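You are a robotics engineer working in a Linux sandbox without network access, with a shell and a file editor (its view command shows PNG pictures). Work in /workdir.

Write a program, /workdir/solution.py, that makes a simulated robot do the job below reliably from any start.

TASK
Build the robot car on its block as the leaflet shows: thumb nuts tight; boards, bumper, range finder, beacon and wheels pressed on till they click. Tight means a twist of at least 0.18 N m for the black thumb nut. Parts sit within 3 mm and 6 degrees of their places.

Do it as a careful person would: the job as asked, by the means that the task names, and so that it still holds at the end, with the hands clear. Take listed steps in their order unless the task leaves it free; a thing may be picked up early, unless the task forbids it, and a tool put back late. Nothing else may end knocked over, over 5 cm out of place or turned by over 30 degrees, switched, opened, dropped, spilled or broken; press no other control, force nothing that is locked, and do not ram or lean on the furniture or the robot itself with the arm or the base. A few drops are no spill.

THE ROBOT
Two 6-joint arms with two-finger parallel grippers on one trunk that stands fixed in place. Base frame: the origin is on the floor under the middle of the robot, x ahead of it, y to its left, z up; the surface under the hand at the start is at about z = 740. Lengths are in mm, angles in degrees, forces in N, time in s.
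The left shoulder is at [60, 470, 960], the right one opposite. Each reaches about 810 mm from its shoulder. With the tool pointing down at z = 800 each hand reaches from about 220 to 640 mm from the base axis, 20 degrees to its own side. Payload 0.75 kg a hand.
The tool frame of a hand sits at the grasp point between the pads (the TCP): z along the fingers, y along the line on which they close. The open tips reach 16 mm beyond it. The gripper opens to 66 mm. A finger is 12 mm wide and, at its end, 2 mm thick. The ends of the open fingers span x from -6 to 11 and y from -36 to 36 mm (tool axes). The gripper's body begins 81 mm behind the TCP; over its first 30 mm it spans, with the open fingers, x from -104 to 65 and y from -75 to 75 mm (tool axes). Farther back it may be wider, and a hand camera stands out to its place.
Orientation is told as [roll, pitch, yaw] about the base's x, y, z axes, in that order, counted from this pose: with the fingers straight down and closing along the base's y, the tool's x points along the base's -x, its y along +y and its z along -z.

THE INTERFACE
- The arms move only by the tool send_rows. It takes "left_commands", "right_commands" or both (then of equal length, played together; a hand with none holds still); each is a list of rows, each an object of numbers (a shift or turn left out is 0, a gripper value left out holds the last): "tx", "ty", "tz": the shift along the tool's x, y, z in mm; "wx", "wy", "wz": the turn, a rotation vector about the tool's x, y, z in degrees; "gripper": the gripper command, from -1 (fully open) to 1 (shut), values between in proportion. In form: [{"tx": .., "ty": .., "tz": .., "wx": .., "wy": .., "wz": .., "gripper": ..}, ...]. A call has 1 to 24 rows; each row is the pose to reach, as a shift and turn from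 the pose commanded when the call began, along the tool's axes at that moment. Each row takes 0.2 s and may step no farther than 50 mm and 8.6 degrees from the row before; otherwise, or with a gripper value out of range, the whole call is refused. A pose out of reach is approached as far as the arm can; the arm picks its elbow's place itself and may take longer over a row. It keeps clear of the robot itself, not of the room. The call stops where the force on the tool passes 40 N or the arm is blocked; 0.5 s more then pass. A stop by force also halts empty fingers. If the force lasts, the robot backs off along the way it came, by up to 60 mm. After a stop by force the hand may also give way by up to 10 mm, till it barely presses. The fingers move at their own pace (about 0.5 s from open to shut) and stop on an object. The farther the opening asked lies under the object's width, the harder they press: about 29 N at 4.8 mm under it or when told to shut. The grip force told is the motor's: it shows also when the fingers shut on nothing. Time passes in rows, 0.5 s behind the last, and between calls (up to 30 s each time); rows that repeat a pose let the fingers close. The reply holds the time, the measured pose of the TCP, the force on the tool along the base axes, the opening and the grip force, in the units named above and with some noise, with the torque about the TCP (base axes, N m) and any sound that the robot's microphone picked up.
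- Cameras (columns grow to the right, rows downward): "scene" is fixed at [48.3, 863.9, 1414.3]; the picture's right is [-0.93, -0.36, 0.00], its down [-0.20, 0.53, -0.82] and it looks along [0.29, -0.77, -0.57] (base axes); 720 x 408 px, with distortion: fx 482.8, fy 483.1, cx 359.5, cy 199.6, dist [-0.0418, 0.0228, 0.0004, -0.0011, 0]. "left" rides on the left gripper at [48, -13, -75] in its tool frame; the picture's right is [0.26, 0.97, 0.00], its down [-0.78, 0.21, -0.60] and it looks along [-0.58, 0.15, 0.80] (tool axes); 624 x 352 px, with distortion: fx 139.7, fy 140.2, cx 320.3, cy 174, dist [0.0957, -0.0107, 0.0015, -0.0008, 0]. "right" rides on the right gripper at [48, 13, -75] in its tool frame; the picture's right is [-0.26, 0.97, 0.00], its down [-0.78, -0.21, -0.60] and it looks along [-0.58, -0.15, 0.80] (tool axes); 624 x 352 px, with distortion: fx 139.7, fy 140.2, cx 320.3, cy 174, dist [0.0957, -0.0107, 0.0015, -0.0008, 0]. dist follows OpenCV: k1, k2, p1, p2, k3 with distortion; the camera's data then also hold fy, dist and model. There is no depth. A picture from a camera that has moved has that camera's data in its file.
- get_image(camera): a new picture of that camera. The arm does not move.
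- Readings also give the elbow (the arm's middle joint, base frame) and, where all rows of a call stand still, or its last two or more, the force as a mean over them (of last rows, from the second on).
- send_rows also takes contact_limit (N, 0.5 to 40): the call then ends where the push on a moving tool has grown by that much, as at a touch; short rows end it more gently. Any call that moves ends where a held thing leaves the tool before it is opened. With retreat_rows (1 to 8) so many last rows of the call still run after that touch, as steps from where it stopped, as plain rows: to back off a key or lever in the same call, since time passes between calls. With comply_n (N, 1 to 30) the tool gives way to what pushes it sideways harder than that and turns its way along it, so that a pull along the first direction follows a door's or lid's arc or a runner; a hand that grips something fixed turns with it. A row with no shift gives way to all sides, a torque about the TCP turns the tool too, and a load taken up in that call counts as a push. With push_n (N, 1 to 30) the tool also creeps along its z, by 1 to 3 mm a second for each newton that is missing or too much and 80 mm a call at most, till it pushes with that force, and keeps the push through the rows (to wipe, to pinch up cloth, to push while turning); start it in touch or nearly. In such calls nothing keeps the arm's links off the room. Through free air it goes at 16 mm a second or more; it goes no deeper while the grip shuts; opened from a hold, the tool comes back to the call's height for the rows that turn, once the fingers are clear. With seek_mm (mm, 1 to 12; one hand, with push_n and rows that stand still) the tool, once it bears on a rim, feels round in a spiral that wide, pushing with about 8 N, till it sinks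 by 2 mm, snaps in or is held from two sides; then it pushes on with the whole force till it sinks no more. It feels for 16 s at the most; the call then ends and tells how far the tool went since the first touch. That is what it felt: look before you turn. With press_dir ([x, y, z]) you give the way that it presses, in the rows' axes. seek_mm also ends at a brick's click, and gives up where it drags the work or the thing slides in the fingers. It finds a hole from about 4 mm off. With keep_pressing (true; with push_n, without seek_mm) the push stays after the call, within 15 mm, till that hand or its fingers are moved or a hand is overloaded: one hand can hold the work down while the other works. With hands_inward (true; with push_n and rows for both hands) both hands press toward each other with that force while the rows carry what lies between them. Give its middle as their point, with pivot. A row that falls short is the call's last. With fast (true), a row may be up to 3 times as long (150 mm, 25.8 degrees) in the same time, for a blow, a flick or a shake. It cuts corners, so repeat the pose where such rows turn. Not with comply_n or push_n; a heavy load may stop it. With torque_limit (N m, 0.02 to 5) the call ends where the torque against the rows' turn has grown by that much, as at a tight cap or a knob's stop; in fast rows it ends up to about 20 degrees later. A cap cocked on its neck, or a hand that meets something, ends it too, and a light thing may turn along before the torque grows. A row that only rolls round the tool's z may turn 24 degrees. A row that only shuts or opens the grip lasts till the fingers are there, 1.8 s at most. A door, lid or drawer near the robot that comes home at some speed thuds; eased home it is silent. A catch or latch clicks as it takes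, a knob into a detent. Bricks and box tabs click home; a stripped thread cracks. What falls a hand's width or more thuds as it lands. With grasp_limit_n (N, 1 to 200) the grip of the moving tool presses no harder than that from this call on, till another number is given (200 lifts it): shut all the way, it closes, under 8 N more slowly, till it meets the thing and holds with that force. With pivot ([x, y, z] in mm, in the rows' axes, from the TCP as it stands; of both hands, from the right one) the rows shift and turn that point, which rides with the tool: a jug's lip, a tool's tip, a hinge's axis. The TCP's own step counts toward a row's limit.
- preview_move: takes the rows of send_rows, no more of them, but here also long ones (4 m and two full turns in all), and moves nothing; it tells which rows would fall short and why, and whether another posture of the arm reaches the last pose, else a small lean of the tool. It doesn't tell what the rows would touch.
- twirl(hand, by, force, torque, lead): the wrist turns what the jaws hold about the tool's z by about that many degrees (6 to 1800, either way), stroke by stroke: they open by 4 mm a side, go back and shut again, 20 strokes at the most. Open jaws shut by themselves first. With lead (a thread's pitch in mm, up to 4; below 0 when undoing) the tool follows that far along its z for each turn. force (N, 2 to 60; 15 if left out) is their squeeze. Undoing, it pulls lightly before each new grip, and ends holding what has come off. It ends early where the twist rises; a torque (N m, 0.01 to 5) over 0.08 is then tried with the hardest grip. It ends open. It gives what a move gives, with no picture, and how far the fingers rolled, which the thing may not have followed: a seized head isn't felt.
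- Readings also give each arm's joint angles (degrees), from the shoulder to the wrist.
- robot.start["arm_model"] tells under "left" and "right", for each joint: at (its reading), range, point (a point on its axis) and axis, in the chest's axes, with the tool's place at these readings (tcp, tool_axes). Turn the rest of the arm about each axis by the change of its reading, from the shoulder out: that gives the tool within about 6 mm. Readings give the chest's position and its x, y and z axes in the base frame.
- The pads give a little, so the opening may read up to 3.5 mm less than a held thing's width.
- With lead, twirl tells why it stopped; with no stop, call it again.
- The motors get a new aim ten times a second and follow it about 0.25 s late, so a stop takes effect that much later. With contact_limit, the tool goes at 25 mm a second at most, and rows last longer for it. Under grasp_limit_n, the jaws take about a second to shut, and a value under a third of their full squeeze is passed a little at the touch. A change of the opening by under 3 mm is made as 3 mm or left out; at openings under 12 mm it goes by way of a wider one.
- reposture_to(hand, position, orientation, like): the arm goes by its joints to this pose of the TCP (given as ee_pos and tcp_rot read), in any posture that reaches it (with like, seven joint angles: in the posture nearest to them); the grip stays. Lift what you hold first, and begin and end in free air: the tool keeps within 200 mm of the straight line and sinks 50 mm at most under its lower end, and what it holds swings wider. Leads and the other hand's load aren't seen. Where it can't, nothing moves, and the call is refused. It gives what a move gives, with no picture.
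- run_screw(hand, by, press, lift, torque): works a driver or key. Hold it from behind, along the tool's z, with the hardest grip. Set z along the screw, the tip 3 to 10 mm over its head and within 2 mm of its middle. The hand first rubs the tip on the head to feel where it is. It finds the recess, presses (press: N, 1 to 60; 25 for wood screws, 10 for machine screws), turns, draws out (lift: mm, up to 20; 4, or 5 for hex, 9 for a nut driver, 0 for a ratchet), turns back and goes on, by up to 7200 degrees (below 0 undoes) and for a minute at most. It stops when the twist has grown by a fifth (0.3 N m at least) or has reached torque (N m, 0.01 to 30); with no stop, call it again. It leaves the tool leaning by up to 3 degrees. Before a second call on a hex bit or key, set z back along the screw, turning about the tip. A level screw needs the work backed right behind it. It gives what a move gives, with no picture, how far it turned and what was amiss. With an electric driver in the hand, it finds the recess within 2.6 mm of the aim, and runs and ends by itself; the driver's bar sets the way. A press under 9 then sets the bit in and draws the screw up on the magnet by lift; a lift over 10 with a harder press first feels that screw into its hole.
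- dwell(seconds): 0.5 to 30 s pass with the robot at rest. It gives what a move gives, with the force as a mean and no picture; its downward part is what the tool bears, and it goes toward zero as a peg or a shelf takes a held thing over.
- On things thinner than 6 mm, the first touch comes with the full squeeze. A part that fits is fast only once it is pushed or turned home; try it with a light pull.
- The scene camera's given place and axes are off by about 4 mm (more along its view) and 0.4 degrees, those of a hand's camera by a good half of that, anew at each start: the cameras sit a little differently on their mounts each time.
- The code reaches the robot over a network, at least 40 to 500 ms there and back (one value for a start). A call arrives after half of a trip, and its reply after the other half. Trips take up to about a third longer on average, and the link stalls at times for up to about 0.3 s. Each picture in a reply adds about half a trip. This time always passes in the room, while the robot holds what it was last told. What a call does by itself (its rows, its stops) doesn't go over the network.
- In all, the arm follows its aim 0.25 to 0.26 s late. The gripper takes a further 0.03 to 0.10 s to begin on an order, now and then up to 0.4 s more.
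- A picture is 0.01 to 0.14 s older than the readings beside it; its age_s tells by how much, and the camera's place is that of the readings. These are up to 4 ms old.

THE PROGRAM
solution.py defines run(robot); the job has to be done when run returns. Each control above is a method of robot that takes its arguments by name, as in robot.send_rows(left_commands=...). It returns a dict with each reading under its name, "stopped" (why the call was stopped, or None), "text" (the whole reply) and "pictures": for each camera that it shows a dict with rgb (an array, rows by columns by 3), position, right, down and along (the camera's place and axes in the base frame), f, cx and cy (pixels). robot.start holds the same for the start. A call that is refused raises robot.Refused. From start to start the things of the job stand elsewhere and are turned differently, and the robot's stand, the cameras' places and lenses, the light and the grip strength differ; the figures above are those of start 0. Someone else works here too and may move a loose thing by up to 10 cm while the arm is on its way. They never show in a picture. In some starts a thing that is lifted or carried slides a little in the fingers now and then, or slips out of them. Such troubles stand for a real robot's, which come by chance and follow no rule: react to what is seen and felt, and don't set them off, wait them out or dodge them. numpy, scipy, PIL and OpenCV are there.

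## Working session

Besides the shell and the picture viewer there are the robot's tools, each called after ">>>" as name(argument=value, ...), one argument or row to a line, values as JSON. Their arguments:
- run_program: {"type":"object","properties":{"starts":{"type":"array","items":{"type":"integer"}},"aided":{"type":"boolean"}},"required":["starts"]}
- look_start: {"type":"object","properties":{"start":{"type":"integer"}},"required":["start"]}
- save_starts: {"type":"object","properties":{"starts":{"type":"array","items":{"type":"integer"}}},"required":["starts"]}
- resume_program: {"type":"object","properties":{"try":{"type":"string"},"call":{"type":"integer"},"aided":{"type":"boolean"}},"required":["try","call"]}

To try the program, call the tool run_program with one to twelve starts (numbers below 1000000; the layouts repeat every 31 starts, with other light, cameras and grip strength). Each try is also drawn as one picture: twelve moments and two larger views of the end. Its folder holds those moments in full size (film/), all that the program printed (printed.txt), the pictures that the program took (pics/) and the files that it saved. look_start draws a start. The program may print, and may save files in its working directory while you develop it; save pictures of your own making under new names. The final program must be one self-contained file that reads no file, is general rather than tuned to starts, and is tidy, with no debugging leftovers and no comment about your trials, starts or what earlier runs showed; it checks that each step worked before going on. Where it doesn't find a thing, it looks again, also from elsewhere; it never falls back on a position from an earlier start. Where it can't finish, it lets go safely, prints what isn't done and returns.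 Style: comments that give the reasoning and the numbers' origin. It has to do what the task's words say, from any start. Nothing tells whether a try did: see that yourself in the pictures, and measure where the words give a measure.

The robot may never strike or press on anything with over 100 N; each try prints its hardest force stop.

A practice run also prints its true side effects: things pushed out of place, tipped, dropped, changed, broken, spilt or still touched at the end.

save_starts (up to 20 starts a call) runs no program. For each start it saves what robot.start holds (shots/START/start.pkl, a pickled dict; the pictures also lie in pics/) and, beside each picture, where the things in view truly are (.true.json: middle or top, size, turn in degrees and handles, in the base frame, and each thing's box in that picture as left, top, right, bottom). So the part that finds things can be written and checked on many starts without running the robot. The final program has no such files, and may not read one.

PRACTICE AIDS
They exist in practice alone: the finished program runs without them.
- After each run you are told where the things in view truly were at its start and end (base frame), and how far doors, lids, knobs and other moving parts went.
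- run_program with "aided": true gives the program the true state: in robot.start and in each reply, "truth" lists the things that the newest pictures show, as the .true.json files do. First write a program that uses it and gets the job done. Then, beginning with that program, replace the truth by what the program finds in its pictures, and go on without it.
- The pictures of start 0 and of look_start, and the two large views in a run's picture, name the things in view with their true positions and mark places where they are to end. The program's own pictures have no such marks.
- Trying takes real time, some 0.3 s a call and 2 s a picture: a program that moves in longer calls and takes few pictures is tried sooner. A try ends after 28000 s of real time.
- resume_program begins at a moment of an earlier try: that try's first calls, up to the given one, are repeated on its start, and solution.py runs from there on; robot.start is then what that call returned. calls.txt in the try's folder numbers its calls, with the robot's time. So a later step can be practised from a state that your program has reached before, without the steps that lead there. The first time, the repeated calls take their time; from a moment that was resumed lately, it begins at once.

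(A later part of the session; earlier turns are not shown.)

```bash
cd /workdir && cat dev/lib.py && cat dev/harness.py && cat dev/s.sh && cat tmp/full.py && cat tmp/inject.py && cat dev/sub.py && ls runs | tail -8
```

```text
"offline: all of src in this namespace plus viewing helpers"
import glob,re,pickle,json,time,sys,os
P=lambda v:v
for f in sorted(glob.glob('/workdir/src/*.py')): exec(compile(open(f).read(),f,'exec'))
exec(open('/workdir/dev/harness.py').read())
from PIL import Image
def load(f): return Loader(open(f,'rb')).load()
def label(im,t):
    im=np.ascontiguousarray(im);cv2.putText(im,str(t),(3,14),0,0.45,(255,255,0),1);return im
def sheet(ims,cols,fn='/workdir/tmp/a.png'):
    h=max(i.shape[0] for i in ims);w=max(i.shape[1] for i in ims);rows=-(-len(ims)//cols);o=np.zeros((rows*h,cols*w,3),np.uint8)
    for k,i in enumerate(ims): o[k//cols*h:k//cols*h+i.shape[0],k%cols*w:k%cols*w+i.shape[1]]=i
    Image.fromarray(o).save(fn)
def pictures(run,side=None):
    o=[]
    for f in sorted(glob.glob(f'{run}/pics/*.png')):
        n,s=os.path.basename(f)[:-4].split('_')[:2]
        if s=='scene' or (side and s!=side) or not os.path.exists(f[:-3]+'json'): continue
        p=json.load(open(f[:-3]+'json'));p['rgb']=np.array(Image.open(f).convert('RGB'));p['side']=s;p['n']=int(n);o.append(p)
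    return o
def start_of(k):
    class R: start=pickle.load(open(f'/workdir/shots/{k}/start.pkl','rb'))
    return R
def see(a,p,w=66): a.stand(backward(a.side,camera_pose(p)@inverse(a.told_mount)),w)
def ovs(run,ns=None,cols=4,size=300):
    run=glob.glob(f'/workdir/runs/{run}*')[0];fs=sorted(glob.glob(run+'/ov*.jpg'));fs=[f for f in fs if ns is None or int(f[-8:-4]) in ns];ims=[]
    for f in fs:
        im=np.array(Image.open(f));k=size/max(im.shape[:2]);ims.append(label(cv2.resize(im,None,fx=k,fy=k,interpolation=cv2.INTER_AREA),f[-8:-4]))
    sheet(ims,cols)
def offline(run,n):
    class R: start=Refused=None
    os.chdir('/workdir/tmp');b=resumed(R(),run,n);os.chdir('/workdir');return b
def why(b,p,end=True,top=3):
    obs=b.obstacles(p);ghost=Node('ghost',np.eye(4),p.solids)
    for a in b.arms:
        rows=[]
        for T in p.twins(b.seat(p) if end else p.world())[::3 if p.period==0 else 1]:
            tools=T@np.array([g.T for g in p.grips]);c=strain(a,tools,p.entry+HOVER if end else LIFT);ghost.T=T
            for k in np.nonzero(np.isfinite(c))[0]:
                g=p.grips[k];pts,m=hand_points(min(g.opening,g.width+RELEASE) if end else g.opening)
                sw=np.vstack([apply(backed(tools[k],by),pts) for by in (0,20,STANDOFF)])
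                r=[(clearance([o],sw,np.tile(m,3),4.),o.name) for o in obs]+[(clearance([ghost],sw,0,4.),'own')]
                rows.append((min(r),np.degrees(np.arccos(-tools[k][2,2].clip(-1,1))),tools[k][2,0]>0,apply(g.T,PINCH),c[k]))
        rows.sort(key=lambda r:-r[0][0]);print(' ',p.name,'end' if end else 'start',a.side,len(rows),' '.join(f'[{r[0][0]:.1f} {r[0][1]} lean{r[1]:.0f} up{int(r[2])} {r[3].round()} c{r[4]:.1f}]' for r in rows[:top]))
def shot(run,n):
    "Builder and View as they were at debug picture n"
    S=pickle.load(open(glob.glob(f'/workdir/runs/{run}*/st{n}.pkl')[0],'rb'))
    class R: start=pickle.load(open('/workdir/shots/0/start.pkl','rb'))
    b=Builder(R());restore(b,S);a=[x for x in b.arms if x.side==S['side']][0]
    v=a.view(R.start['pictures'][a.side]);v.image=S['image'].astype(np.float32);return b,a,v,b.part(S['part'])
def zoom(v,nodes,c,h,size=330,edges=True):
    T=v.camera.world();z=c-T[:3,3];z/=norm(z);x=np.cross(T[:3,1],z);x/=norm(x);y=np.cross(z,x)
    a=(np.arange(size)-size/2+.5)/size*2*h;A,B=np.meshgrid(a,a);uv=v.pixels(c+A[...,None]*x+B[...,None]*y).astype(np.float32)
    im=(255*(cv2.remap(v.image,uv,None,cv2.INTER_CUBIC).clip(0,255)/255)**.7).astype(np.uint8)
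    l,t=np.maximum(uv.reshape(-1,2).min(0).astype(int)-2,0);r,b=np.minimum(uv.reshape(-1,2).max(0).astype(int)+3,(WIDTH,HEIGHT));col=draw(v,nodes,(l,t,r,b),4)[0]
    col=cv2.remap(col,(uv-np.float32([l,t])+.5)*4-.5,None,cv2.INTER_LINEAR).clip(0,255).astype(np.uint8)
    if edges: g=cv2.Canny(col,10,24)>0;im[g&(np.indices(g.shape).sum(0)%4<2)]=(255,0,255)
    return im
def dry(b):
    "make sends only record"
    b.sent=[]
    for a in b.arms:
        def snd(aims,width=None,a=a,**k):
            b.sent.append((a.side,a.aim.copy(),np.array(aims)));a.aim=np.array(aims[-1]);a.stand(a.aim.copy(),a.width if width is None else width)
        a.send=snd
    return b
def shots(pat,name,held=None,fitted=False):
    o=[]
    for f in sorted(glob.glob(f'/workdir/runs/{pat}*/st*.pkl')):
        S=pickle.load(open(f,'rb'))
        if name in S['part'] and held in (None,any(a[2] for a in S['arms'])): o.append((f.split('/')[-2],int(f.split('st')[-1][:-4])))
    return o
def drawn(v,nodes,c,h,size=330):
    w=copy.copy(v);w.image=soften(draw(v,nodes)[0],2,.6);return zoom(w,[],c,h,size,False)
def evid(b,S):
    restore(b,S);a=[x for x in b.arms if x.side==S['side']][0]
    v=a.view(START.start['pictures'][a.side]);v.image=S['image'].astype(np.float32);return Evidence(v,b.known(),a.fingers)
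START=start_of(0)
def drops(pat='05'):
    return sorted(glob.glob(f'/workdir/runs/{pat}*/drop*.pkl'),key=lambda f:(f.split('/')[-2],int(f.split('drop')[-1][:-4])))
def dropped(f):
    D=pickle.load(open(f,'rb'));b=Builder(START);far=[evid(b,S) for S in D['far']];close=[evid(b,S) for S in D['close']]
    return b,b.part(D['part']),far,close,D
def glanced(run,first,count):
    "Builder and the evidence of so many glances from call first on"
    ns=sorted(n for n in (int(f.split('gl')[-1][:-4]) for f in glob.glob(f'/workdir/runs/{run}*/gl*.pkl')) if n>=first)[:count]
    b=Builder(START);return b,[evid(b,pickle.load(open(glob.glob(f'/workdir/runs/{run}*/gl{n}.pkl')[0],'rb'))) for n in ns],ns
def taken(run):
    "call number -> picture"
    run=glob.glob(f'/workdir/runs/{run}*')[0];gi=[int(l.split()[0]) for l in open(run+'/calls.txt') if l.split()[-1]=='get_image']
    ps=[p for p in sorted(pictures(run),key=lambda p:p['n']) if p['n']>0];return dict(zip(gi[-len(ps):],ps))
def replay(b,ps):
    o=[]
    for p in ps:
        a=[x for x in b.arms if x.side==p['side']][0];see(a,p);v=a.view(p);b.sight_car(a,v,(5,3));o.append(Evidence(v,b.known(),a.fingers))
    return o
def searches(run):
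    "(last debug picture, the one after the search) for each trouble that led to a search"
    o=[];last=None;wait=False
    for l in open(glob.glob(f'/workdir/runs/{run}*')[0]+'/notes.txt'):
        if m:=re.match(r'  #(\d+)',l): last=int(m[1])
        if l.startswith('TROUBLE'): wait=True
        if l.startswith('lies') and wait and last: o.append((last,l.split('True')[0].split('False')[0][5:].strip()));wait=False
    return sorted(set(o))
import pickle,time,os,sys
np.set_printoptions(suppress=True,linewidth=220,precision=2)
class Proxy:
    "counts and logs calls"
    def __init__(s,robot,n=0,verbose=False):
        s.robot,s.n,s.start,s.Refused,s.verbose,s.log=robot,n,robot.start,robot.Refused,verbose,open('log.txt','w')
    def __getattr__(s,name):
        def call(**kw):
            r=getattr(s.robot,name)(**kw);s.n+=1
            a={k:(len(v) if k.endswith('commands') else v) for k,v in kw.items()}
            print('####',s.n,name,a,'\n',r.get('text'),file=s.log,flush=True)
            return r
        return call
def _cls(n): return globals()[n]
def _new(n): c=globals()[n];return c.__new__(c)
class _Named:
    pass
class Saver(pickle.Pickler):
    def persistent_id(s,o):
        if isinstance(o,Proxy): return 'robot'
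        if (isinstance(o,type) or callable(o)) and globals().get(getattr(o,'__name__',''),None) is o and getattr(o,'__module__',None)==_cls.__module__: return 'g:'+o.__name__
class Loader(pickle.Unpickler):
    robot=None
    def persistent_load(s,p): return Loader.robot if p=='robot' else globals()[p[2:]]
def dump(o,f):
    with open(f,'wb') as h: Saver(h).dump(o)
def overlay(v,nodes,window=None,s=2,gamma=.75):
    window=window or (0,0,WIDTH,HEIGHT);l,t,r,b=window
    col,near,num,_=draw(v,nodes,window,s)
    im=cv2.resize(v.image[t:b,l:r],None,fx=s,fy=s,interpolation=cv2.INTER_CUBIC).clip(0,255);im=(255*(im/255)**gamma).astype(np.uint8)
    g=col.sum(2);e=np.zeros(g.shape,bool);e[:,1:]|=np.abs(np.diff(g,axis=1))>14;e[1:]|=np.abs(np.diff(g,axis=0))>14
    im[e]=(0.5*im[e]+0.5*np.array([255,40,255])).astype(np.uint8);return im
def note(*a):
    print(*[f'{x:.2f}' if isinstance(x,(float,np.floating)) else x for x in a],flush=True,file=NOTES)
NOTES=open('notes.txt','a') if 'runs' in os.getcwd() else sys.stdout
SHOW=[0]
def debug(b,arm,view,nodes,part,agreement,before,was):
    n=getattr(arm.robot,'n',0);f=lambda v:'['+' '.join(f'{x:.1f}' for x in v)+']'
    ref=max((x for x in agreement if x is not part),key=lambda x:agreement[x][1])
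    note(f'  #{n} see {agreement[part][0]:.2f}/{agreement[part][1]} {ref.name[:5]} {agreement[ref][0]:.2f} tool',f(step_of(inverse(before)@arm.tool.T)),'part',f(step_of(pose(-part.middle)@inverse(was)@part.T@pose(part.middle))))
    pickle.dump(dict(state(b),side=arm.side,part=part.name,image=view.image.astype(np.float16),extra=None),open(f'st{n}.pkl','wb'))
    l,t,r,bb=view.window([part],45)
    if r-l>8 and bb-t>8: cv2.imwrite(f'ov{n:04d}.jpg',overlay(view,nodes,(l,t,r,bb),3 if r-l<170 else 2)[...,::-1])
def state(b):
    nodes=[b.table,b.chassis,b.block,b.studs,b.leaflet,b.stand]+b.parts;nm=lambda n:None if n is None else n.name if n.name!='tool' else [a.side for a in b.arms if a.tool is n][0]
    plain=lambda o:{k:v for k,v in vars(o).items() if k in('T','found','fitted','votes','error','covariance','lag','lag_covariance','q','aim','width','balance','blur','told_mount','reply','clicked')}
    S=dict(nodes={n.name:(plain(n),nm(n.parent)) for n in nodes},fixed=[n.name for n in b.fixed],unseen=[(n.name,n.T,[s.corners for s in n.solids]) for n in b.unseen[1:]],arms=[(plain(a),a.camera.T,nm(a.held)) for a in b.arms])
    for a in S['arms']: a[0]['reply']={k:v for k,v in a[0]['reply'].items() if k not in('pictures',)}
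    return S
def restore(b,S):
    nodes={n.name:n for n in [b.table,b.chassis,b.block,b.studs,b.leaflet,b.stand]+b.parts};nodes.update({a.side:a.tool for a in b.arms});nodes[None]=None
    for k,(d,p) in S['nodes'].items(): d.pop('raised',0);vars(nodes[k]).update(d);nodes[k].parent=nodes[p]
    b.fixed=[nodes[k] for k in S['fixed']];b.unseen+=[Node(n,T,[Solid(c,DARK) for c in cs]) for n,T,cs in S['unseen']]
    for a,(d,C,h) in zip(b.arms,S['arms']): vars(a).update({k:v for k,v in d.items() if not k.startswith('lag') or d['lag'].ndim==1});a.camera.T=C;a.held=nodes[h];a.held and setattr(a.held,'grip',a.held.grips[0]);q=a.q;a.q=None;a.stand(q,a.width)
def checkpoint(b,what='',extra=None):
    n=b.arms[0].robot.n;S=state(b);S['extra']=extra;pickle.dump(S,open(f'cp{n}.pkl','wb'));note('== checkpoint',n,what)
def resumed(robot,run,n):
    import glob
    S=pickle.load(open(glob.glob(f'/workdir/runs/{run}*/cp{n}.pkl')[0],'rb'))
    robot=Proxy(robot,n);robot.start=pickle.load(open('/workdir/shots/0/start.pkl','rb'));b=Builder(robot);restore(b,S);b.extra=S['extra'];return b
def truth_of(b,name):
    r=max((a.reply for a in b.arms),key=lambda r:r.get('time',0));t=r.get('truth') or []
    return [(x['centre'],x['yaw'],x.get('tilt')) for x in (t['things'] if isinstance(t,dict) else t) if name in x['name']]
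_send=Arm.send
def send(a,aims,width=None,**kw):
    q0,a0=a.q.copy(),a.aim.copy();r=_send(a,aims,width,**kw)
    if 'runs' in os.getcwd():
        with open('moves.pkl','ab') as h: pickle.dump(dict(n=a.robot.n,side=a.side,q0=q0,a0=a0,aims=np.array(aims),q=a.q.copy(),lag=a.lag.copy(),F=a.reply[a.side+'_contact_force'],M=a.reply[a.side+'_wrist_torque'],t=a.reply['time'],held=a.held and a.held.name,stopped=r),h)
    return r
Arm.send=send
def moves(run):
    import glob
    o=[];h=open(glob.glob(f'/workdir/runs/{run}*')[0]+'/moves.pkl','rb')
    try:
        while 1: o.append(pickle.load(h))
    except EOFError: return o
def extra_text(r): return [l for l in r['text'].split('\n') if not l.startswith(('left_','right_','chest','time','left joints','right joints'))]
#!/bin/bash
# summary of the runs with this prefix (default: newest)
p=${1:-$(ls /workdir/runs | tail -1 | cut -c1-3)}
for d in /workdir/runs/${p}*; do echo "== $(basename $d) $(grep checkpoint $d/notes.txt | tail -1)"; grep -E "TROUBLE|FAILED|DONE|SLID|^room|^travel|FLIP|STRAYED|RIVAL|^lies" $d/notes.txt | cut -c1-140
awk '/^peck/{n++} /^placed/{printf "%s:%d ", substr($2,1,5), n; n=0} END{print ""}' $d/notes.txt; done
_run=run
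def run(robot):
    import traceback
    build=Builder.build
    def logged(b):
        try: build(b);note('DONE')
        except Exception as e: note('FAILED',e,'' if isinstance(e,Failed) else traceback.format_exc());raise
    Builder.build=logged
    _run(Proxy(robot))
RNG=np.random.default_rng(int(time.time()));DROPPED=set();ONLY=("short","deck","nut","controller","bread","battery","beacon","finder","wheel")
_travel=Handler.travel
def travel(b,arm,goal,width=None):
    p=arm.held
    if p and p.name not in DROPPED and (ONLY is None or any(n in p.name for n in ONLY)) and (b.leg.last or RNG.uniform()<.5):
        DROPPED.add(p.name);follow=arm.follow;u=RNG.uniform(.05,1)
        def cut(path,**k):
            del arm.follow;follow(path[:max(2,int(u*len(path)))]);note('DROP',p.name,u,p.centre().round(),'over table',p.raised())
            arm.grip(min(arm.width+8,66));arm.grip(0);return 'lost'
        arm.follow=cut
    return _travel(b,arm,goal,width)
Handler.travel=travel
_glances=Handler.glances
def glances(b,stops):
    o=[]
    for s in stops:
        o+=_glances(b,[s]);pickle.dump(dict(state(b),side=s[0].side,part='',image=o[-1].view.image.astype(np.float16)),open(f'gl{s[0].robot.n}.pkl','wb'))
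    return o
Handler.glances=glances
def go_on(b):
    for part in b.parts:
        if part.fitted: continue
        try:
            b.install(part)
            if part.thread: b.tighten(part)
        except Failed as e:
            note('GAVE UP',part.name,e);print('GAVE UP',part.name,e)
            if any(n in part.name for n in('spacer','deck','clamp')): break
        checkpoint(b,part.name)
    b.rest()
def run(robot):
    b=Builder(Proxy(robot));b.assemble=lambda:go_on(b);b.build()
def sub(f,a,b,n=1):
    f='/workdir/'+f;s=open(f).read();assert a in s,(f,a);open(f,'w').write(s.replace(a,b,n))
062_start20
062_start21
062_start22
062_start37
063_start37
063_start46
063_start53
063_start68
```

```bash
cd /workdir && cat src/f_kit.py && sed -n 1,272p src/c_vision.py | grep -n "^def \|^class " 
```

```text
# ----------------------------------------------------------------------------------------------
# The parts: their places in the car and where they can be gripped.
# ----------------------------------------------------------------------------------------------

CHASSIS_TOP = 783.8     # the table's top and the block's height
DECK_TOP = 44.5         # over the chassis: the long spacer and the deck's thickness
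ON_BACK = turn(Y * -90)
PINCH = np.array([2.6, 0.0, 14.0])      # the middle of the fingertips' faces, in the tool's axes
# Points of a fingertip's face that are 2.5 mm or more from its end.
PAD = grid((-1.5, 2.6, 6.8), [0], (13.5, 11, 8))
# The jaws needn't meet a part square to its faces: 12 degrees of slant along the closing line bring the
# wrist 45 mm nearer to the shoulder, or out of a neighbour's way. A hard part turns half way back.
SLANTS = (0, 6, -6, 12, -12)


class Grip:
    """A pose of the tool in a part's frame as it comes and once the jaws are shut, the width held there
    and the opening to come with. Some grips only serve to fetch a part: held far from its middle, it
    would turn in the jaws when it meets a rim. In a rough one it may turn even as they shut."""

    def __init__(self, T, width, spare, cost, slant=0, kept=1.0, fetch=False, rough=False):
        self.T, self.shut = T, T @ pose(PINCH, turn(X * slant * (kept - 1))) @ pose(-PINCH)
        self.width, self.opening = width, min(width + spare, FULLY_OPEN)
        self.cost, self.slant, self.fetch, self.rough = cost, abs(slant), fetch or rough, rough


def pinches(axis, width, places, spare=14.0, cost=0.0, slants=SLANTS, kept=0.5, fetch=False):
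    """All grips that close along an axis on one of these places; the first place is the best."""
    grips = []
    for y, angle, slant in itertools.product((axis, -axis), range(0, 360, 6), slants):
        z = turn(axis * angle) @ (Y if axis[2] else Z)
        R = np.c_[np.cross(y, z), y, z] @ turn(X * slant)
        grips += [Grip(pose(place - R @ PINCH, R), width / np.cos(np.radians(slant)), spare,
                       cost + 0.04 * norm(np.subtract(place, places[0])) + abs(slant) / 4, slant, kept, fetch)
                  for place in places]
    return grips


def fetches(axis, width, *places):
    return pinches(axis, width, places, cost=1.3, slants=SLANTS[:3], fetch=True)


def overturn(height):
    return pose(Z * height, turn(X * 180))


class Part(Node):
    """seat is its place on the chassis, and entry how far out of that it meets its guides or stud.
    It looks the same every period degrees about its axis (0: it is round). push is the most that it
    gets to make it click, and thread how far it is screwed down, at 1 mm a turn. lying is how it is
    turned when it lies on the table as it came. After the half turn alike, only details tell it from
    itself; a reversible part is the same either way up."""

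    def __init__(self, name, solids, seat, entry, grips, period=360, axis=Z, push=0, thread=0, lying=np.eye(3),
                 alike=None, reversible=False):
        super().__init__(name, np.eye(4), solids)
        self.seat, self.entry, self.period, self.axis = flat(*seat), entry, period, axis
        self.grips = [copy.copy(grip) for grip in grips if self.pinched(grip.T, grip.width)]
        self.push, self.thread, self.lying, self.alike, self.reversible = push, thread, lying, alike, reversible
        self.out = axis if axis[2] else axis * np.sign(seat[1])      # the way in which it would come off
        self.skin, self.weight = surface(solids, 90), surface(solids, 1500)[0].mean(0)
        self.size, self.reach = np.sqrt(self.skin[3] * len(self.skin[0])), np.abs(self.corners[:, :2]).max()
        self.found = self.fitted = False
        self.grip = None
        # How sure it is that it doesn't lie turned by alike. The kit isn't laid out upside down.
        self.votes = np.inf if alike is not None and alike[2, 2] < 0 else 0.0

    def pinched(self, tool, width):
        """Whether both fingertips bear on it, with the tool at this pose in its frame."""
        pads = apply(tool, np.vstack([PAD + Y * s * (width / 2 - 1) for s in SIDES]))
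        return distance(self.solids, pads).reshape(2, -1).min(1).max() < 0.5

    def distrust(self, grip):
        """Make this grip dearer, and those like it or like its mirror image."""
        for other in self.grips:
            other.cost += 1.5 * (np.abs(np.abs(other.T[:3, 1:3]) - np.abs(grip.T[:3, 1:3])).max() < 0.2)

    def resting(self, R):
        """Its pose when it lies on the table, turned by R, with its middle over the origin."""
        return pose((*-(R @ self.middle)[:2], TABLE_TOP - (self.corners @ R[2]).min()), R)

    def raised(self):
        """How high it is over the table."""
        return apply(self.world(), self.corners)[:, 2].min() - TABLE_TOP

    def twins(self, T):
        return [T @ pose(R=turn(self.axis * angle)) for angle in range(0, 360, self.period or 12)]

    def twin(self, T, like):
        return min(self.twins(T), key=lambda twin: norm(turn_of(inverse(twin) @ like)))

    def levelled(self, T):
        """The same pose, told so that the grips suit it: they close along the y of a round part."""
        if self.reversible and T[2, 2] < -0.5:
            T = T @ overturn(self.low[2] + self.high[2])
        return T @ flat(0, 0, 0, heading(T[2, :3])) if self.axis[2] and not self.period else T

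    def off(self, T):
        """By how many mm and degrees it is off a pose."""
        here = self.world()
        if not self.period:
            angle = np.degrees(np.arccos(min((here[:3, :3] @ self.axis) @ (T[:3, :3] @ self.axis), 1)))
        else:
            angle = norm(turn_of(inverse(self.twin(T, here)) @ here))
        return norm(self.centre() - apply(T, self.middle)), angle

    def unlike_turns(self, turns, known, differ):
        """Add to the known turns those that differ from all their twins."""
        for R in turns:
            if all(differ(R, twin[:3, :3]) for other in known for twin in self.twins(pose(R=other))):
                known.append(R)
        return known

    def overturns(self):
        """The quarter and half turns about its weight after which it isn't the same."""
        turns = self.unlike_turns(Rotation.create_group("O").as_matrix(), [], lambda a, b: np.abs(a - b).max() > 0.3)
        return [pose(self.weight, R) @ pose(-self.weight) for R in turns]

    def rests(self):
        """The turns in which it can lie: as it came, and on the faces of its hull from which it takes
        a tilt of 4 degrees to topple it, the steadiest first."""
        faces = []
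        for *down, _ in np.unique(ConvexHull(self.corners).equations.round(2), axis=0):
            R = Rotation.align_vectors(-Z, down)[0].as_matrix()
            points = (self.corners - self.weight) @ R.T
            sole = ConvexHull(points[points[:, 2] < points[:, 2].min() + 0.6, :2], qhull_options="QJ")
            faces.append((np.degrees(np.arctan(sole.equations[:, 2].max() / points[:, 2].min())), R))
        steady = [self.levelled(pose(R=R))[:3, :3] for tilt, R in sorted(faces, key=lambda face: -face[0]) if tilt > 4]
        return self.unlike_turns(steady, [self.lying], lambda a, b: a[2] @ b[2] < 0.97)

    def nearest_rest(self):
        """Its turn if it lay on the nearest of these faces, and how many degrees that is off."""
        R = self.world()[:3, :3]
        up = max((T[2, :3] for rest in self.rests for T in self.twins(pose(R=rest))), key=lambda up: up @ R[2])
        tilt = Rotation.align_vectors(Z, R @ up)[0]
        return tilt.as_matrix() @ R, np.degrees(tilt.magnitude())


def kit():
    """In the leaflet's order. Seats, entries and grips follow from the models' sizes."""
    motor = (pinches(Y, 18.2, [(4, 0, 14), (9, 0, 16), (-9, 0, 14), (-20, 0, 13.5), (-27, 0, 14.5), (28, 0, 17)])
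             + pinches(Z, 21.6, [(6, 0, 11)], cost=1, slants=[0]) + fetches(Y, 18.2, (28, 0, 4.6), (-27, 0, 7.5)))
    clamp = (pinches(X, 22.4, grid([0], (0, 12, -12, 24, -24), (5.5, 7)))
             + fetches(X, 22.4, *grid([0], (42, -42), [7.5]))
             + [grip for s in SIDES for grip in pinches(Y, 23.8, grid([0], [s * 28], (14.5, 16.5)), cost=2)])
    bumper = (pinches(X, 17.5, grid([-2], (0, 12, -12), [13])) + fetches(X, 17.5, *grid([-2], (28, -28, 42, -42), [13]))
              + fetches(Z, 19.8, *grid([0], (0, 14, -14), [10])) + fetches(Z, 13.2, *grid([0], (32, -32), [13.2])))
    nut = pinches(Y, 25.4, [(0, 0, 10)], slants=[0]) + pinches(Y, 25.4, [(0, 0, 7.5)], cost=1, slants=[0], fetch=True)
    # A wheel that lies flat is as wide as the jaws. They take a chord that leaves 2 mm a side; from a
    # shorter one it would be squeezed out.
    wheel = pinches(Y, 25.4, [(0, 0, 27), (0, 0, 29.5)], kept=0.9) + fetches(X, 61.5, *grid([0], (0, 4, -4), [15]))
    # The deck is wider than the jaws. They take the range finder's guides, which lie nearly in line
    # with its weight, and as low down as the lean allows: the guides are only 5 mm high.
    # The camera has to be on the outer side, or the deck would hide the car from it.
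    deck = [grip for grip in pinches(X, 22.1, grid([-102.55], (13.2, -13.2), (7.1, 7.7, 8.3, 8.9)), spare=8,
                                     slants=[0])
            if grip.T[1, 0] * apply(grip.T, PINCH)[1] > 0]
    for grip in deck:
        grip.cost = apply(grip.T, PINCH)[2] - 7.1 + 20 * abs(grip.T[1, 2])      # leaning, it holds badly
    return [
        Part("left motor", motor_model(1), (57.65, 42, 0), 8, motor, alike=overturn(21.6)),
        Part("right motor", motor_model(-1), (57.65, -42, 0), 8, motor, alike=overturn(21.6)),
        Part("cell pack", cells_model(), (5, 0, 0), 9, pinches(X, 29.6, grid([0], (0, 10, -10, 20, -20), [17]))
             + pinches(Y, 57.8, [(0, 0, 17)], cost=1) + pinches(Z, 29.6, [(0, 0, 15)], cost=1), 180),
        Part("motor clamp", clamp_model(), (75, 0, 17), 40, clamp, 180),
        Part("bumper", bumper_model(), (-102, 0, 0), 5, bumper, push=33),
        Part("driver board", driver_model(), (-41, 0, 0), 6, pinches(X, 43, grid([0], [0], (4, 5.5)))
             + pinches(Y, 43, grid([0], [0], (4, 5.5))), push=25),
        Part("long spacer", spacer_model(40), (-75, 0, 0), 57, pinches(Y, 15.6, [(0, 0, 28), (0, 0, 20)], slants=[0])
             + fetches(Z, 40, (0, 0, 20), (3.5, 0, 20)), 0, reversible=True),
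        Part("short spacer", spacer_model(13), (75, 0, 27), 30, pinches(Y, 15.6, [(0, 0, 7.5)], slants=[0])
             + fetches(Z, 13, (0, 0, 6.5), (3.5, 0, 6.5)), 0, reversible=True),
        Part("deck", deck_model(), (0, 0, 40), 17, deck),
        Part("front nut", nut_model(), (-75, 0, DECK_TOP), 12.5, nut, 0, thread=6),
        Part("rear nut", nut_model(), (75, 0, DECK_TOP), 12.5, nut, 0, thread=6),
        Part("controller board", controller_model(), (27.2, 0, DECK_TOP), 5,
             pinches(X, 60.6, grid([0], (0, 10, -10, 20, -20), (4.5, 6))) + fetches(X, 60.6, (0, 32, 5), (0, -32, 5)),
             push=21),
        Part("breadboard", breadboard_model(), (-35.85, 0, DECK_TOP), 5,
             pinches(X, 44, grid([0], (0, 6, -6, 12, -12), (5.5, 7))) + fetches(X, 44, *grid([0], (30, -30), (6, 4))),
             push=25, alike=flat(0, 0, 0, 180)),
        Part("battery", battery_model(), (101.15, 0, DECK_TOP), 18, pinches(Y, 26, [(0, 0, 32), (0, 0, 25), (0, 0, 39)])
             + pinches(X, 17, [(0, 0, 32), (0, 0, 25)]), 180, alike=overturn(46.1)),
        Part("beacon", beacon_model(), (-74.8, -30, DECK_TOP), 5, pinches(Y, 16.2, [(0, 0, 20)]), 0,
             push=17, lying=ON_BACK),
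        Part("range finder", finder_model(), (-104.05, 0, DECK_TOP), 5, pinches(Y, 44.8, [(2, 0, 18.2)]),
             push=21, lying=ON_BACK),
        Part("left wheel", wheel_model(), (78.7, 70, 11), 7, wheel, 0, Y, push=17),
        Part("right wheel", wheel_model(), (78.7, -70, 11), 7, wheel, 0, Y, push=17)]
14:class View:
44:def extent(corners):
61:def draw(view, nodes, window=(0, 0, WIDTH, HEIGHT), fine=2):
108:def soften(colour, fine, blur):
113:def profiles(image, pixels, normals, half):
122:class Edges:
218:def fit(views, nodes, free, wanted, reaches=(6, 3)):
251:def snap(view, nodes, wanted, node, steps, reach, odds=1.0):
263:def rather(view, nodes, node, other):
```

```bash
cd /workdir && sed -n 120,272p src/c_vision.py && sed -n 1,60p src/b_models.py
```

```text
class Edges:
    """Points on the drawn edges of the wanted nodes, and how well the picture matches each of
    them at every shift across the edge, up to reach pixels."""

    def __init__(self, view, nodes, wanted, reach):
        self.view, self.count = view, 0
        left, top, right, bottom = window = view.window(wanted, HALF_PROFILE + 3)
        if right - left < 8 or bottom - top < 8:
            return
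        colour, nearness, number, owners = draw(view, nodes, window)
        drawn = soften(colour, 2, view.blur)
        rank = np.array([nodes.index(n) for n, _ in owners] + [-1])
        is_wanted = np.array([n in wanted for n, _ in owners] + [False])

        # An edge belongs to the nearer solid; where two touch, to the node that is listed later.
        grey = colour @ np.float32([1.0, 1.3, 0.7])
        found = []
        for dv, du in ((0, 1), (1, 0)):
            v, u = np.nonzero(np.abs(grey[dv:, du:] - grey[:len(grey) - dv, :grey.shape[1] - du]) > 12)
            a, b = number[v, u], number[v + dv, u + du]
            second = nearness[v + dv, u + du] > nearness[v, u] * (1 + 0.02 * np.sign(rank[a] - rank[b]))
            own = np.where(second, b, a)
            near = np.where(second, nearness[v + dv, u + du], nearness[v, u])
            found.append(np.c_[(u + du / 2) / 2 - 0.25, (v + dv / 2) / 2 - 0.25, near, own][is_wanted[own]])
        found = np.vstack(found)

        # Keep the clearest straight piece of edge in each cell of 3 px.
        gx, gy = (cv2.Sobel(drawn, cv2.CV_32F, *d, scale=1 / 8) for d in ((1, 0), (0, 1)))
        u, v = np.round(found[:, :2]).astype(int).T
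        xx, xy, yy = (cv2.blur((p * q) @ np.ones(3, np.float32), (3, 3))[v, u]
                      for p, q in ((gx, gx), (gx, gy), (gy, gy)))
        clear = np.hypot(xx - yy, 2 * xy)
        usable = cv2.erode(view.usable.astype(np.uint8), np.ones((7, 7)))[v + top, u + left] > 0
        keep = np.nonzero(usable & (clear > 0.6 * (xx + yy)) & (clear > 25))[0]
        keep = keep[np.argsort(-clear[keep])]
        keep = keep[np.unique(u[keep] // 3 * 1000 + v[keep] // 3, return_index=True)[1]]
        if not len(keep):
            return
        angle = 0.5 * np.arctan2(2 * xy, xx - yy)[keep]
        self.normals, local = np.c_[np.cos(angle), np.sin(angle)], found[keep, :2]
        self.pixels, self.count = local + (left, top), len(keep)
        self.solids = [owners[int(i)][1] for i in found[keep, 3]]
        self.nodes, self.owner = nodes, rank[found[keep, 3].astype(int)]
        rays = np.c_[(self.pixels - CENTRE) / FOCAL, np.ones(len(keep))]
        depth, T = 1 / found[keep, 2:3], view.camera.world()
        self.points = apply(T, rays * depth)
        # How many pixels a point's picture moves across its edge per mm, along the room's axes.
        self.slopes = np.c_[self.normals, -(self.normals * rays[:, :2]).sum(1)] * FOCAL / depth @ T[:3, :3].T

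        # Correlation ignores light and shade; contrast and hue have to be of the right kind, too.
        model = profiles(drawn, local, self.normals, HALF_PROFILE)
        seen = profiles(view.image, self.pixels, self.normals, HALF_PROFILE + reach)
        seen = np.lib.stride_tricks.sliding_window_view(seen, model.shape[1], 1)
        model_mean, seen_mean = model.mean(1), seen.mean(3)
        model, seen = model - model_mean[:, None], seen - seen_mean[..., None]
        model_size = np.sqrt((model ** 2).sum((1, 2)))[:, None] + 1e-3
        seen_size = np.sqrt(np.einsum("nscl,nscl->ns", seen, seen)) + 1e-3
        self.correlation = np.einsum("nlc,nscl->ns", model, seen) / model_size / seen_size
        tint = np.log((seen_mean + 12).clip(1) / (model_mean[:, None] + 12))
        light = tint.mean(2)
        shade = np.clip(np.median(light), -0.7, 0.2)                  # the hand shades what is near it
        self.score = (np.clip((self.correlation - 0.5) / 0.5, 0, 1) ** 2
                      * np.exp(-0.5 * ((np.log(seen_size / model_size) - light) / 0.9) ** 2
                               - 0.5 * ((light - shade) / 0.7) ** 2 - 0.5 * tint.var(2) / 0.2 ** 2))
        self.strength = np.minimum(model_size[:, 0] / (model_mean.mean(1) + 12), 2.0)
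        self.shifts = np.arange(-reach, reach + 0.01, PROFILE_STEP)

        # The three best peaks of each point, placed between the samples by a parabola.
        before, mid, after = self.correlation[:, :-2], self.correlation[:, 1:-1], self.correlation[:, 2:]
        height = np.where((mid >= before) & (mid > after), self.score[:, 1:-1], 0)
        place = self.shifts[1:-1] + PROFILE_STEP * 0.5 * (after - before) / np.maximum(2 * mid - before - after, 1e-6)
        best = np.argsort(-height, 1)[:, :3]
        self.peak_shift = np.take_along_axis(place, best, 1).clip(-reach, reach)
        self.peak_score = np.take_along_axis(height, best, 1)

    def jacobian(self, free):
        """Pixels across each edge per mm and degree of the free nodes' own six steps."""
        J = np.zeros((self.count, 6 * len(free)))
        for i, node in enumerate(free):
            moves = np.array([node in n.chain() for n in self.nodes], float)[self.owner]
            moves -= node in self.view.camera.chain()
            W = node.world()
            slopes, arms = self.slopes @ W[:3, :3], apply(inverse(W), self.points)
            J[:, 6 * i:6 * i + 6] = np.c_[slopes, np.cross(arms, slopes) * np.pi / 180] * moves[:, None]
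        return J

    def of(self, node):
        return self.owner == self.nodes.index(node)

    def targets(self, predicted, width):
        """For each point the peak that best suits the predicted shift, and its weight."""
        weights = self.peak_score / (1 + ((self.peak_shift - predicted[:, None]) / width) ** 2) ** 2
        best = weights.argmax(1)[:, None]
        return np.take_along_axis(self.peak_shift, best, 1)[:, 0], np.take_along_axis(weights, best, 1)[:, 0]


def fit(views, nodes, free, wanted, reaches=(6, 3)):
    """Move the free nodes till the edges of the wanted ones lie on those of the pictures.

    The free nodes are left with their new covariance. Returns for each wanted node how well its
    edge points were found where they belong (0 to 1) and how many there are.
    """
    prior = np.linalg.inv(block_diag(*(node.covariance for node in free)))
    for reach in reaches:
        sets = [e for e in (Edges(view, nodes, wanted, reach) for view in views) if e.count]
        jacobians = [e.jacobian(free) for e in sets]
        offset = np.concatenate([step_of(inverse(node.expected) @ node.T) for node in free])
        move = np.zeros(len(prior))
        for width in np.geomspace(reach * 0.7, max(reach * 0.15, 0.6), 7):
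            H, g = prior.copy(), -prior @ offset
            for edges, J in zip(sets, jacobians):
                shift, weight = edges.targets(J @ move, width)
                weight = weight / EDGE_NOISE ** 2
                H += J.T @ (J * weight[:, None])
                g += J.T @ (weight * shift)
            move = np.linalg.solve(H, g)
        for i, node in enumerate(free):
            node.T = node.T @ step(move[6 * i:6 * i + 6])
    covariance = np.linalg.inv(H)
    for i, node in enumerate(free):
        node.covariance = covariance[6 * i:6 * i + 6, 6 * i:6 * i + 6]
    agreement = {}
    for node in wanted:
        found, strength = np.hstack([np.array([e.targets(J @ move, 1.5)[1], e.strength])[:, e.of(node)]
                                     for e, J in zip(sets, jacobians)] + [np.zeros((2, 0))])
        agreement[node] = (found @ strength / (strength.sum() + 1e-9), len(found))
    return agreement


def snap(view, nodes, wanted, node, steps, reach, odds=1.0):
    """Try the node at each of these six-steps from where it is and move it to the best one."""
    edges = Edges(view, nodes, wanted, reach)
    if not edges.count:
        return
    some = np.arange(0, edges.count, 1 + edges.count // 400)
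    shifts = steps @ edges.jacobian([node])[some].T
    index = np.round((shifts + reach) / PROFILE_STEP).astype(int).clip(-1, len(edges.shifts))
    total = np.pad(edges.score, ((0, 0), (0, 1)))[some, index].mean(1) * odds
    node.T = node.T @ step(steps[total.argmax()])


def rather(view, nodes, node, other):
    """Compare pixel by pixel, for details too small to have edges: above 0 if the picture is more
    like the node as it is, below 0 if it is more like the node at the other pose."""
    left, top, right, bottom = window = view.window([node], 8)
    drawn = []
    for node.T in (other, node.T):
        drawn.append(soften(draw(view, nodes, window)[0], 2, view.blur).sum(2))
    seen, mean, change = view.image[top:bottom, left:right].sum(2), (drawn[0] + drawn[1]) / 2, drawn[1] - drawn[0]
    light = cv2.GaussianBlur(seen, (0, 0), 4) / cv2.GaussianBlur(mean, (0, 0), 4)
    return float(((seen / light - mean) * change).sum())


# ----------------------------------------------------------------------------------------------
# The kit. Sizes are measured from close pictures of the parts; colours are as they appear beside
# the table's top when that is balanced to TABLE. Each part is drawn as it sits in the car, whose
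# frame has x toward the rear, y across and z up from the chassis; the origin is under its middle.
# ----------------------------------------------------------------------------------------------

TABLE, WALL, PAPER, WOOD = (150, 168, 176), (185, 183, 175), (235, 233, 222), (195, 160, 110)
BLUE, BLACK, DARK = (62, 118, 195), (52, 52, 52), (42, 42, 42)
YELLOW, RIM, BRASS, ORANGE, AMBER = (222, 190, 28), (135, 110, 18), (147, 127, 68), (226, 112, 48), (215, 138, 45)
WHITE, LIGHT, GREY, STEEL = (225, 225, 220), (195, 195, 193), (146, 146, 148), (155, 150, 140)
GREEN, PURPLE, CREAM = (52, 76, 62), (96, 66, 106), (195, 186, 155)
SIDES = (-1, 1)


def mirrored(half):
    return half + [(x, -y) for x, y in half]


def bay(front, rear, side, leg, heights):
    """Four corner guides, 2 mm thick, round the space front..rear by -side..side."""
    return [wall for x, out in ((front, -1), (rear, 1)) for s in SIDES for wall in (
        box((x, x + 2 * out), (s * (side + 2), s * (side - leg)), heights, BLACK),
        box((x + 2 * out, x - leg * out), (s * side, s * (side + 2)), heights, BLACK))]


def chassis_model():
    end, narrow, wide, under = P(113), P(40), P(54.9), (P(-2.3), 0)
    neck, hip, rump, corner = P(-45), P(92), P(104), P(5.9)
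    solids = [prism(mirrored([(-end, narrow - corner), (corner - end, narrow), (end - corner, narrow),
                              (end, narrow - corner)]), under, BLUE),
              prism(mirrored([(P(-56.9), narrow), (neck, wide), (hip, wide), (rump, narrow)]), under, BLUE)]
    solids += bay(P(-110), P(-94), P(20.9), P(5.5), (0, P(5.1)))         # bumper
    solids += bay(P(-63.5), P(-18.5), P(22.4), P(7.5), (0, P(5.6)))  # driver board
    solids += bay(P(-11.6), P(21.5), P(29.9), P(8.5), (0, P(9)))       # cell pack
    nose, tail, inner, outer, high = P(24.2), P(91), P(31.9), P(51.9), (0, P(7.8))
    rails, slot, pitch, lane = ((P(44), P(51.9)), (P(71), P(89))), P(-28.5), P(20), P(45.5)
    for s in SIDES:                                                  # motor bays and slots
        solids += [box(xs, (s * inner, s * outer), high, BLACK) for xs in ((nose - 2, nose), (tail, tail + 2))]
        solids += [box(xs, (s * a, s * b), high, BLACK) for xs in rails
                   for a, b in ((inner - 2, inner), (outer, outer + 2))]
        solids += [box((slot + k * pitch - 5.5, slot + k * pitch + 5.5), (s * (lane - 1.5), s * (lane + 1.5)),
                       (0, 0.05), (120, 135, 145)) for k in range(3)]
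    return solids


def stud_model():
    """Only the threaded ends can be seen well: the polished shanks mirror the chassis."""
    radius, ends = P(3.1), (P(44), P(57))
    return [rod((s * 75, 0), radius, ends, LIGHT) for s in SIDES]


def block_model():
    floor, top, half, side, end, inner, outer = P(-43.7), P(-36.6), P(51.8), P(44.6), P(127.3), P(87), P(116.6)
    return [box((-end, end), (-half, half), (floor, top), WOOD)] + [
        box((s * inner, s * outer), (-side, side), (top, -3), WOOD) for s in SIDES]


def deck_model():
```

```bash
cd /workdir && grep -n -A45 "^stroke" runs/063_start37/notes.txt | cut -c1-170 | head -60; grep -A22 "^stroke" runs/063_start68/notes.txt | cut -c1-170 | head -70
```

```text
217:stroke left 30.00 -324 -484 5.93
218-160 None 5.93 24.70 [0.24] [-1.08 -2.34  0.5 ]
219-160 None 5.49 24.20 [0.15] [-0.79 -1.9  -0.25]
220-160 None 5.04 24.70 [0.2] [-0.43 -1.05  1.07]
221-160 None 4.60 24.70 [0.2] [ 0.39 -1.07  0.62]
222-160 None 4.15 24.20 [0.13] [-0.01 -0.58 -0.16]
223-160 None 3.71 24.70 [0.23] [-0.3  -0.66  0.09]
224-160 None 3.27 24.70 [0.13] [-1.43 -2.32  0.82]
225-160 None 2.82 24.20 [0.21] [-0.17 -0.97  1.58]
226-160 None 2.38 24.70 [0.05] [-0.1  -0.31 -0.1 ]
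227-160 stopped in row 2 (left hand): the torque grew by the amount asked; the 1.93 24.70 [nan] [ 0.51  0.12 -0.31]
228-36 None 1.93 31.70 [0.14 0.21 0.16] [-0.58  0.36  0.75]
229-36 None 1.93 31.70 [0.13 0.19 0.2 ] [-0.64  0.28 -0.15]
230-36 None 1.93 24.70 [0.17 0.21 0.19] [ 0.38  2.17 -0.24]
231-36 None 1.83 25.00 [0.15 0.18 0.25] [-1.11 -0.34 -0.24]
232-36 None 1.73 24.70 [0.16 0.17 0.23] [-1.06  1.12 -0.14]
233-36 None 1.63 24.20 [ 0.14  0.21 -0.12] [-1.62 -0.1   0.16]
234-36 None 1.53 24.20 [0.15 0.16 0.23] [-1.09  0.65  0.16]
235-36 None 1.43 24.70 [0.17 0.23 0.21] [-1.17  0.97 -0.74]
236-36 None 1.33 25.00 [0.17 0.19 0.24] [-0.84  0.88 -0.04]
237-36 None 1.23 24.70 [0.2  0.2  0.23] [-1.01  0.79  0.16]
238-36 None 1.13 24.20 [0.19 0.2  0.18] [-1.45  0.99 -0.24]
239-36 None 1.03 24.20 [0.2 0.2 0.2] [-1.46  0.19 -0.14]
240-36 None 0.93 24.70 [0.23 0.17 0.22] [-0.98  0.64  0.16]
241-36 None 0.83 24.70 [0.18 0.22 0.2 ] [-2.06  1.13  0.55]
242-36 None 0.73 24.20 [ 0.16  0.21 -0.08] [-2.3   1.16 -1.24]
243-36 None 0.63 24.00 [0.19 0.18 0.23] [-2.63 -0.69  0.36]
244-36 None 0.53 24.20 [0.16 0.18 0.25] [-2.24 -0.02  0.16]
245-36 None 0.43 24.70 [0.16 0.25 0.2 ] [-1.35  0.78 -0.54]
246-36 None 0.33 24.70 [0.2  0.2  0.22] [-1.35  0.38  0.16]
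247-36 None 0.23 24.50 [0.25 0.17 0.25] [-1.98  0.71  0.26]
248-36 None 0.13 24.20 [0.16 0.24 0.24] [-2.27 -0.74 -0.14]
249-36 None 0.03 24.20 [0.17 0.23 0.22] [-1.83 -0.46  0.16]
250-36 None 0.00 24.20 [0.22 0.22 0.3 ] [-1.12 -0.09 -0.38]
251-36 None 0.00 24.50 [0.28 0.41 0.56] [-0.79 -0.63  0.31]
252-36 None 0.00 23.80 [0.5  0.28 0.44] [-3.64 -2.86 -0.39]
253-36 None 0.00 23.50 [0.43 0.3  0.43] [-3.62 -2.32  0.11]
254-36 None 0.00 23.80 [0.42 0.32 0.43] [-3.56 -2.15  0.21]
255-36 None 0.00 23.50 [0.43 0.4  0.41] [-3.35 -1.95  0.61]
256-36 None 0.00 23.50 [0.42 0.53 0.43] [-3.66 -2.18 -0.59]
257-twists [ 0.    0.    0.    0.    0.04  0.02  0.    0.02  0.02  0.03  0.02 -0.01 -0.01  0.02  0.01  0.    0.02  0.04  0.04  0.01  0.04  0.03  0.02  0.09  0.35  0.29  0
258-  #548 see 0.07/69 deck 0.06 tool [0.2 -0.0 -0.0 0.0 0.0 -0.0] part [0.2 -0.1 0.0 0.0 0.0 0.0]
259-placed front nut 0.08 else 0.66 [-0.42 -6.39  0.74] -0.00
260-== checkpoint 548 front nut
261-leg rear nut left 6.38 True lean [42, 42] [ 0.  0. 10.] slant 0 
262-there? rear nut 0.86 else 0.86 0.03 0.01
--
299:stroke left 48.00 -4 -36 6.00
300-32 None 6.00 24.50 [-0.03] [ 0.07  0.65 -0.76]
301-32 None 5.91 24.20 [0.] [-0.19 -0.66 -0.17]
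302-32 None 5.82 24.00 [-0.04] [-1.99 -3.17 -0.75]
303-32 None 5.73 24.20 [0.03] [-4.02 -6.55  1.08]
304-32 None 5.64 24.00 [-0.03] [-3.94 -5.2  -1.14]
305-32 None 5.56 0.00 [-0.04] [ 6.08  9.61 -5.78]
306-TROUBLE the jaws missed the rear nut
307:stroke left 48.00 -4 -36 5.56
308-32 None 5.56 0.00 [-0.03] [-0.3   0.48  0.14]
309-TROUBLE the jaws missed the rear nut
310:stroke left 48.00 -4 -36 5.56
311-32 None 5.56 0.00 [-0.01] [ 0.12 -0.1  -0.15]
stroke left 24.00 -328 -484 5.86
156 None 5.86 24.30 [0.15] [0.28 0.89 1.03]
156 None 5.43 24.30 [0.16] [1.19 1.01 0.2 ]
156 None 5.00 24.60 [0.15] [ 0.73  0.47 -0.35]
156 None 4.56 24.80 [0.18] [1.45 0.86 0.51]
156 None 4.13 24.80 [0.16] [1.82 1.18 1.05]
156 None 3.70 24.30 [0.17] [0.87 1.64 0.22]
156 None 3.26 24.40 [0.16] [0.63 2.31 0.66]
156 None 2.83 24.80 [0.19] [1.15 1.71 0.43]
156 None 2.40 24.80 [0.15] [1.66 0.89 1.39]
156 None 1.96 24.40 [0.17] [1.99 1.43 0.06]
156 None 1.53 24.30 [0.17] [1.4  0.85 0.81]
156 None 1.10 24.40 [0.19] [0.89 0.45 0.28]
139.14 None 0.66 24.40 [0.16] [1.68 0.63 0.33]
36 None 0.28 31.50 [0.1  0.17 0.12] [-0.01 -0.09  1.34]
36 None 0.28 31.50 [0.12 0.13 0.16] [0.22 0.14 1.04]
36 None 0.28 24.30 [0.11 0.12 0.17] [ 0.38  0.67 -0.16]
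36 None 0.18 24.40 [0.11 0.19 0.21] [0.59 0.53 0.64]
36 None 0.08 24.80 [0.13 0.14 0.17] [ 0.28  1.28 -1.16]
36 None 0.00 24.80 [0.14 0.13 0.21] [0.12 0.48 0.26]
36 None 0.00 24.80 [0.14 0.28 0.32] [0.04 0.33 0.06]
36 None 0.00 24.80 [0.34 0.49 0.38] [ 0.96  1.11 -0.34]
36 None 0.00 24.80 [0.28 0.54 0.37] [0.9  1.32 0.67]
--
stroke left 48.00 -4 -32 5.72
28 None 5.72 24.60 [-0.01] [0.5  0.16 0.05]
28 None 5.64 24.80 [0.04] [-0.32  0.37 -0.64]
28 None 5.57 24.80 [0.06] [0.22 0.61 0.95]
28 None 5.49 24.80 [0.02] [-0.19  0.33 -0.44]
28 None 5.41 24.80 [0.08] [-0.61  0.46  0.35]
28 None 5.33 24.80 [0.09] [-0.52  0.42 -0.92]
28 None 5.25 24.80 [0.09] [0.21 0.25 0.61]
28 None 5.18 24.60 [0.08] [-0.14  0.33 -0.4 ]
28 None 5.10 24.40 [0.08] [0.18 0.45 0.52]
28 None 5.02 24.30 [0.06] [-0.13  0.31 -0.04]
28 None 4.94 24.30 [0.11] [0.47 0.54 0.26]
28 None 4.87 24.30 [0.05] [-0.96  1.38  0.3 ]
28 None 4.79 24.30 [0.04] [-0.76  0.71 -0.66]
28 None 4.71 24.40 [0.08] [-0.47  0.41 -0.05]
28 None 4.63 24.40 [0.04] [-0.06  0.06 -0.05]
28 None 4.55 24.40 [0.08] [-0.05  0.84  0.99]
28 None 4.48 24.60 [0.04] [-0.04  0.79  0.55]
28 None 4.40 24.80 [0.03] [-0.38  0.72 -0.18]
28 None 4.32 24.80 [0.03] [-0.36  0.24  0.05]
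28 None 4.24 24.80 [0.06] [ 0.25  0.72 -0.12]
28 None 4.17 24.80 [0.04] [0.25 0.33 0.41]
28 None 4.09 24.80 [0.03] [-0.26  0.23 -0.18]
```

```bash
cd /workdir && cat > tmp/tw.py <<'E'
import glob,re,numpy as np
for f in sorted(glob.glob('runs/06[0-3]*/notes.txt')):
    cur=None
    for l in open(f):
        if l.startswith('stroke'): cur=dict(h=l.split()[1:3],fr=[],s=[])
        m=re.match(r'36 \S+ (\S+) (\S+) \[(.*?)\] \[(.*?)\]',l)
        if m and cur is not None:
            t=np.array(m[3].split(),float);
            if len(t)==3: (cur['fr'] if float(m[2])>28 else cur['s']).append((t,np.array(m[4].split(),float)))
        if l.startswith('twists') and cur and cur['fr']:
            fr=max(0,np.nanmax([t for t,_ in cur['fr']]))
            s=[(t-fr,m) for t,m in cur['s']];k=next((i for i,(t,m) in enumerate(s) if t.max()>.12),len(s))
            print(f[5:-10].replace('start',''),cur['h'][1][:2],'|'.join(' '.join(f'{100*x:.0f}' for x in t)+f' m{np.hypot(*m[:2]):.0f}' for t,m in s[k:k+6]),'pre',f'{max([0]+[t.max() for t,m in s[:max(k-1,0)]]):.2f}')
E
python tmp/tw.py | head -50
```

```text
061_16 0. 2 7 16 m1|26 36 35 m1|29 18 39 m1|34 13 40 m0 pre 0.01
061_16 36 13 8 5 m1|12 12 9 m1|21 15 15 m1|37 18 19 m1|39 13 20 m1|41 9 20 m1 pre 0.10
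061_17 0. 1 7 24 m2|29 39 30 m1|15 25 29 m2|27 19 39 m1 pre 0.00
061_17 42 22 17 2 m1|22 33 14 m1|28 36 4 m0|18 36 6 m1 pre 0.09
061_18 30 14 21 36 m2|30 20 7 m3|29 20 20 m4 pre 0.06
061_18 48 15 6 8 m1|8 11 8 m1|6 12 20 m1|0 18 25 m1|15 17 43 m2|13 23 48 m2 pre 0.11
061_19 0. 7 16 33 m1|37 48 30 m1|19 42 45 m3 pre 0.04
061_19 42 14 10 19 m0|13 14 18 m1|23 34 41 m0|23 21 38 m1|21 23 40 m0 pre 0.09
062_19 0. 10 25 39 m1|45 30 7 m0|32 29 7 m1 pre 0.02
062_19 42 -4 1 13 m1|3 9 13 m0|10 26 30 m1|40 20 25 m0|39 17 25 m1 pre 0.07
062_20 0. 15 18 27 m1|37 45 31 m1|23 40 28 m1 pre 0.03
062_20 36 5 20 24 m1|16 22 29 m1|49 27 35 m1|47 26 33 m1 pre 0.10
062_21 0. 11 16 15 m0|22 37 48 m1|34 21 41 m1|41 24 36 m1 pre 0.04
062_21 42 1 4 13 m1|9 13 20 m1|17 25 39 m1|17 25 27 m2|14 50 27 m1 pre 0.09
062_22 18 45 30 33 m3|43 30 26 m2|40 11 28 m10 pre 0.00
062_22 48 2 4 15 m1|3 10 9 m1|5 9 12 m1|13 12 17 m1|11 12 18 m1|17 31 10 m1 pre 0.06
063_37 30 7 20 35 m1|29 7 23 m5|22 9 22 m4|21 11 22 m4|22 19 20 m4|21 32 22 m4 pre 0.04
063_46 0. 14 22 17 m1|10 34 33 m1|28 3 43 m1|33 10 32 m1 pre 0.05
063_46 42 27 11 9 m1|24 15 16 m0|24 30 0 m2|33 34 -1 m1 pre 0.08
063_68 24 -3 11 15 m0|17 32 21 m1|11 37 20 m2|17 37 26 m3 pre 0.04
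063_68 48 14 7 0 m1|9 15 2 m0|20 17 5 m1|26 -10 0 m1|24 33 30 m1|20 33 28 m1 pre 0.08
```

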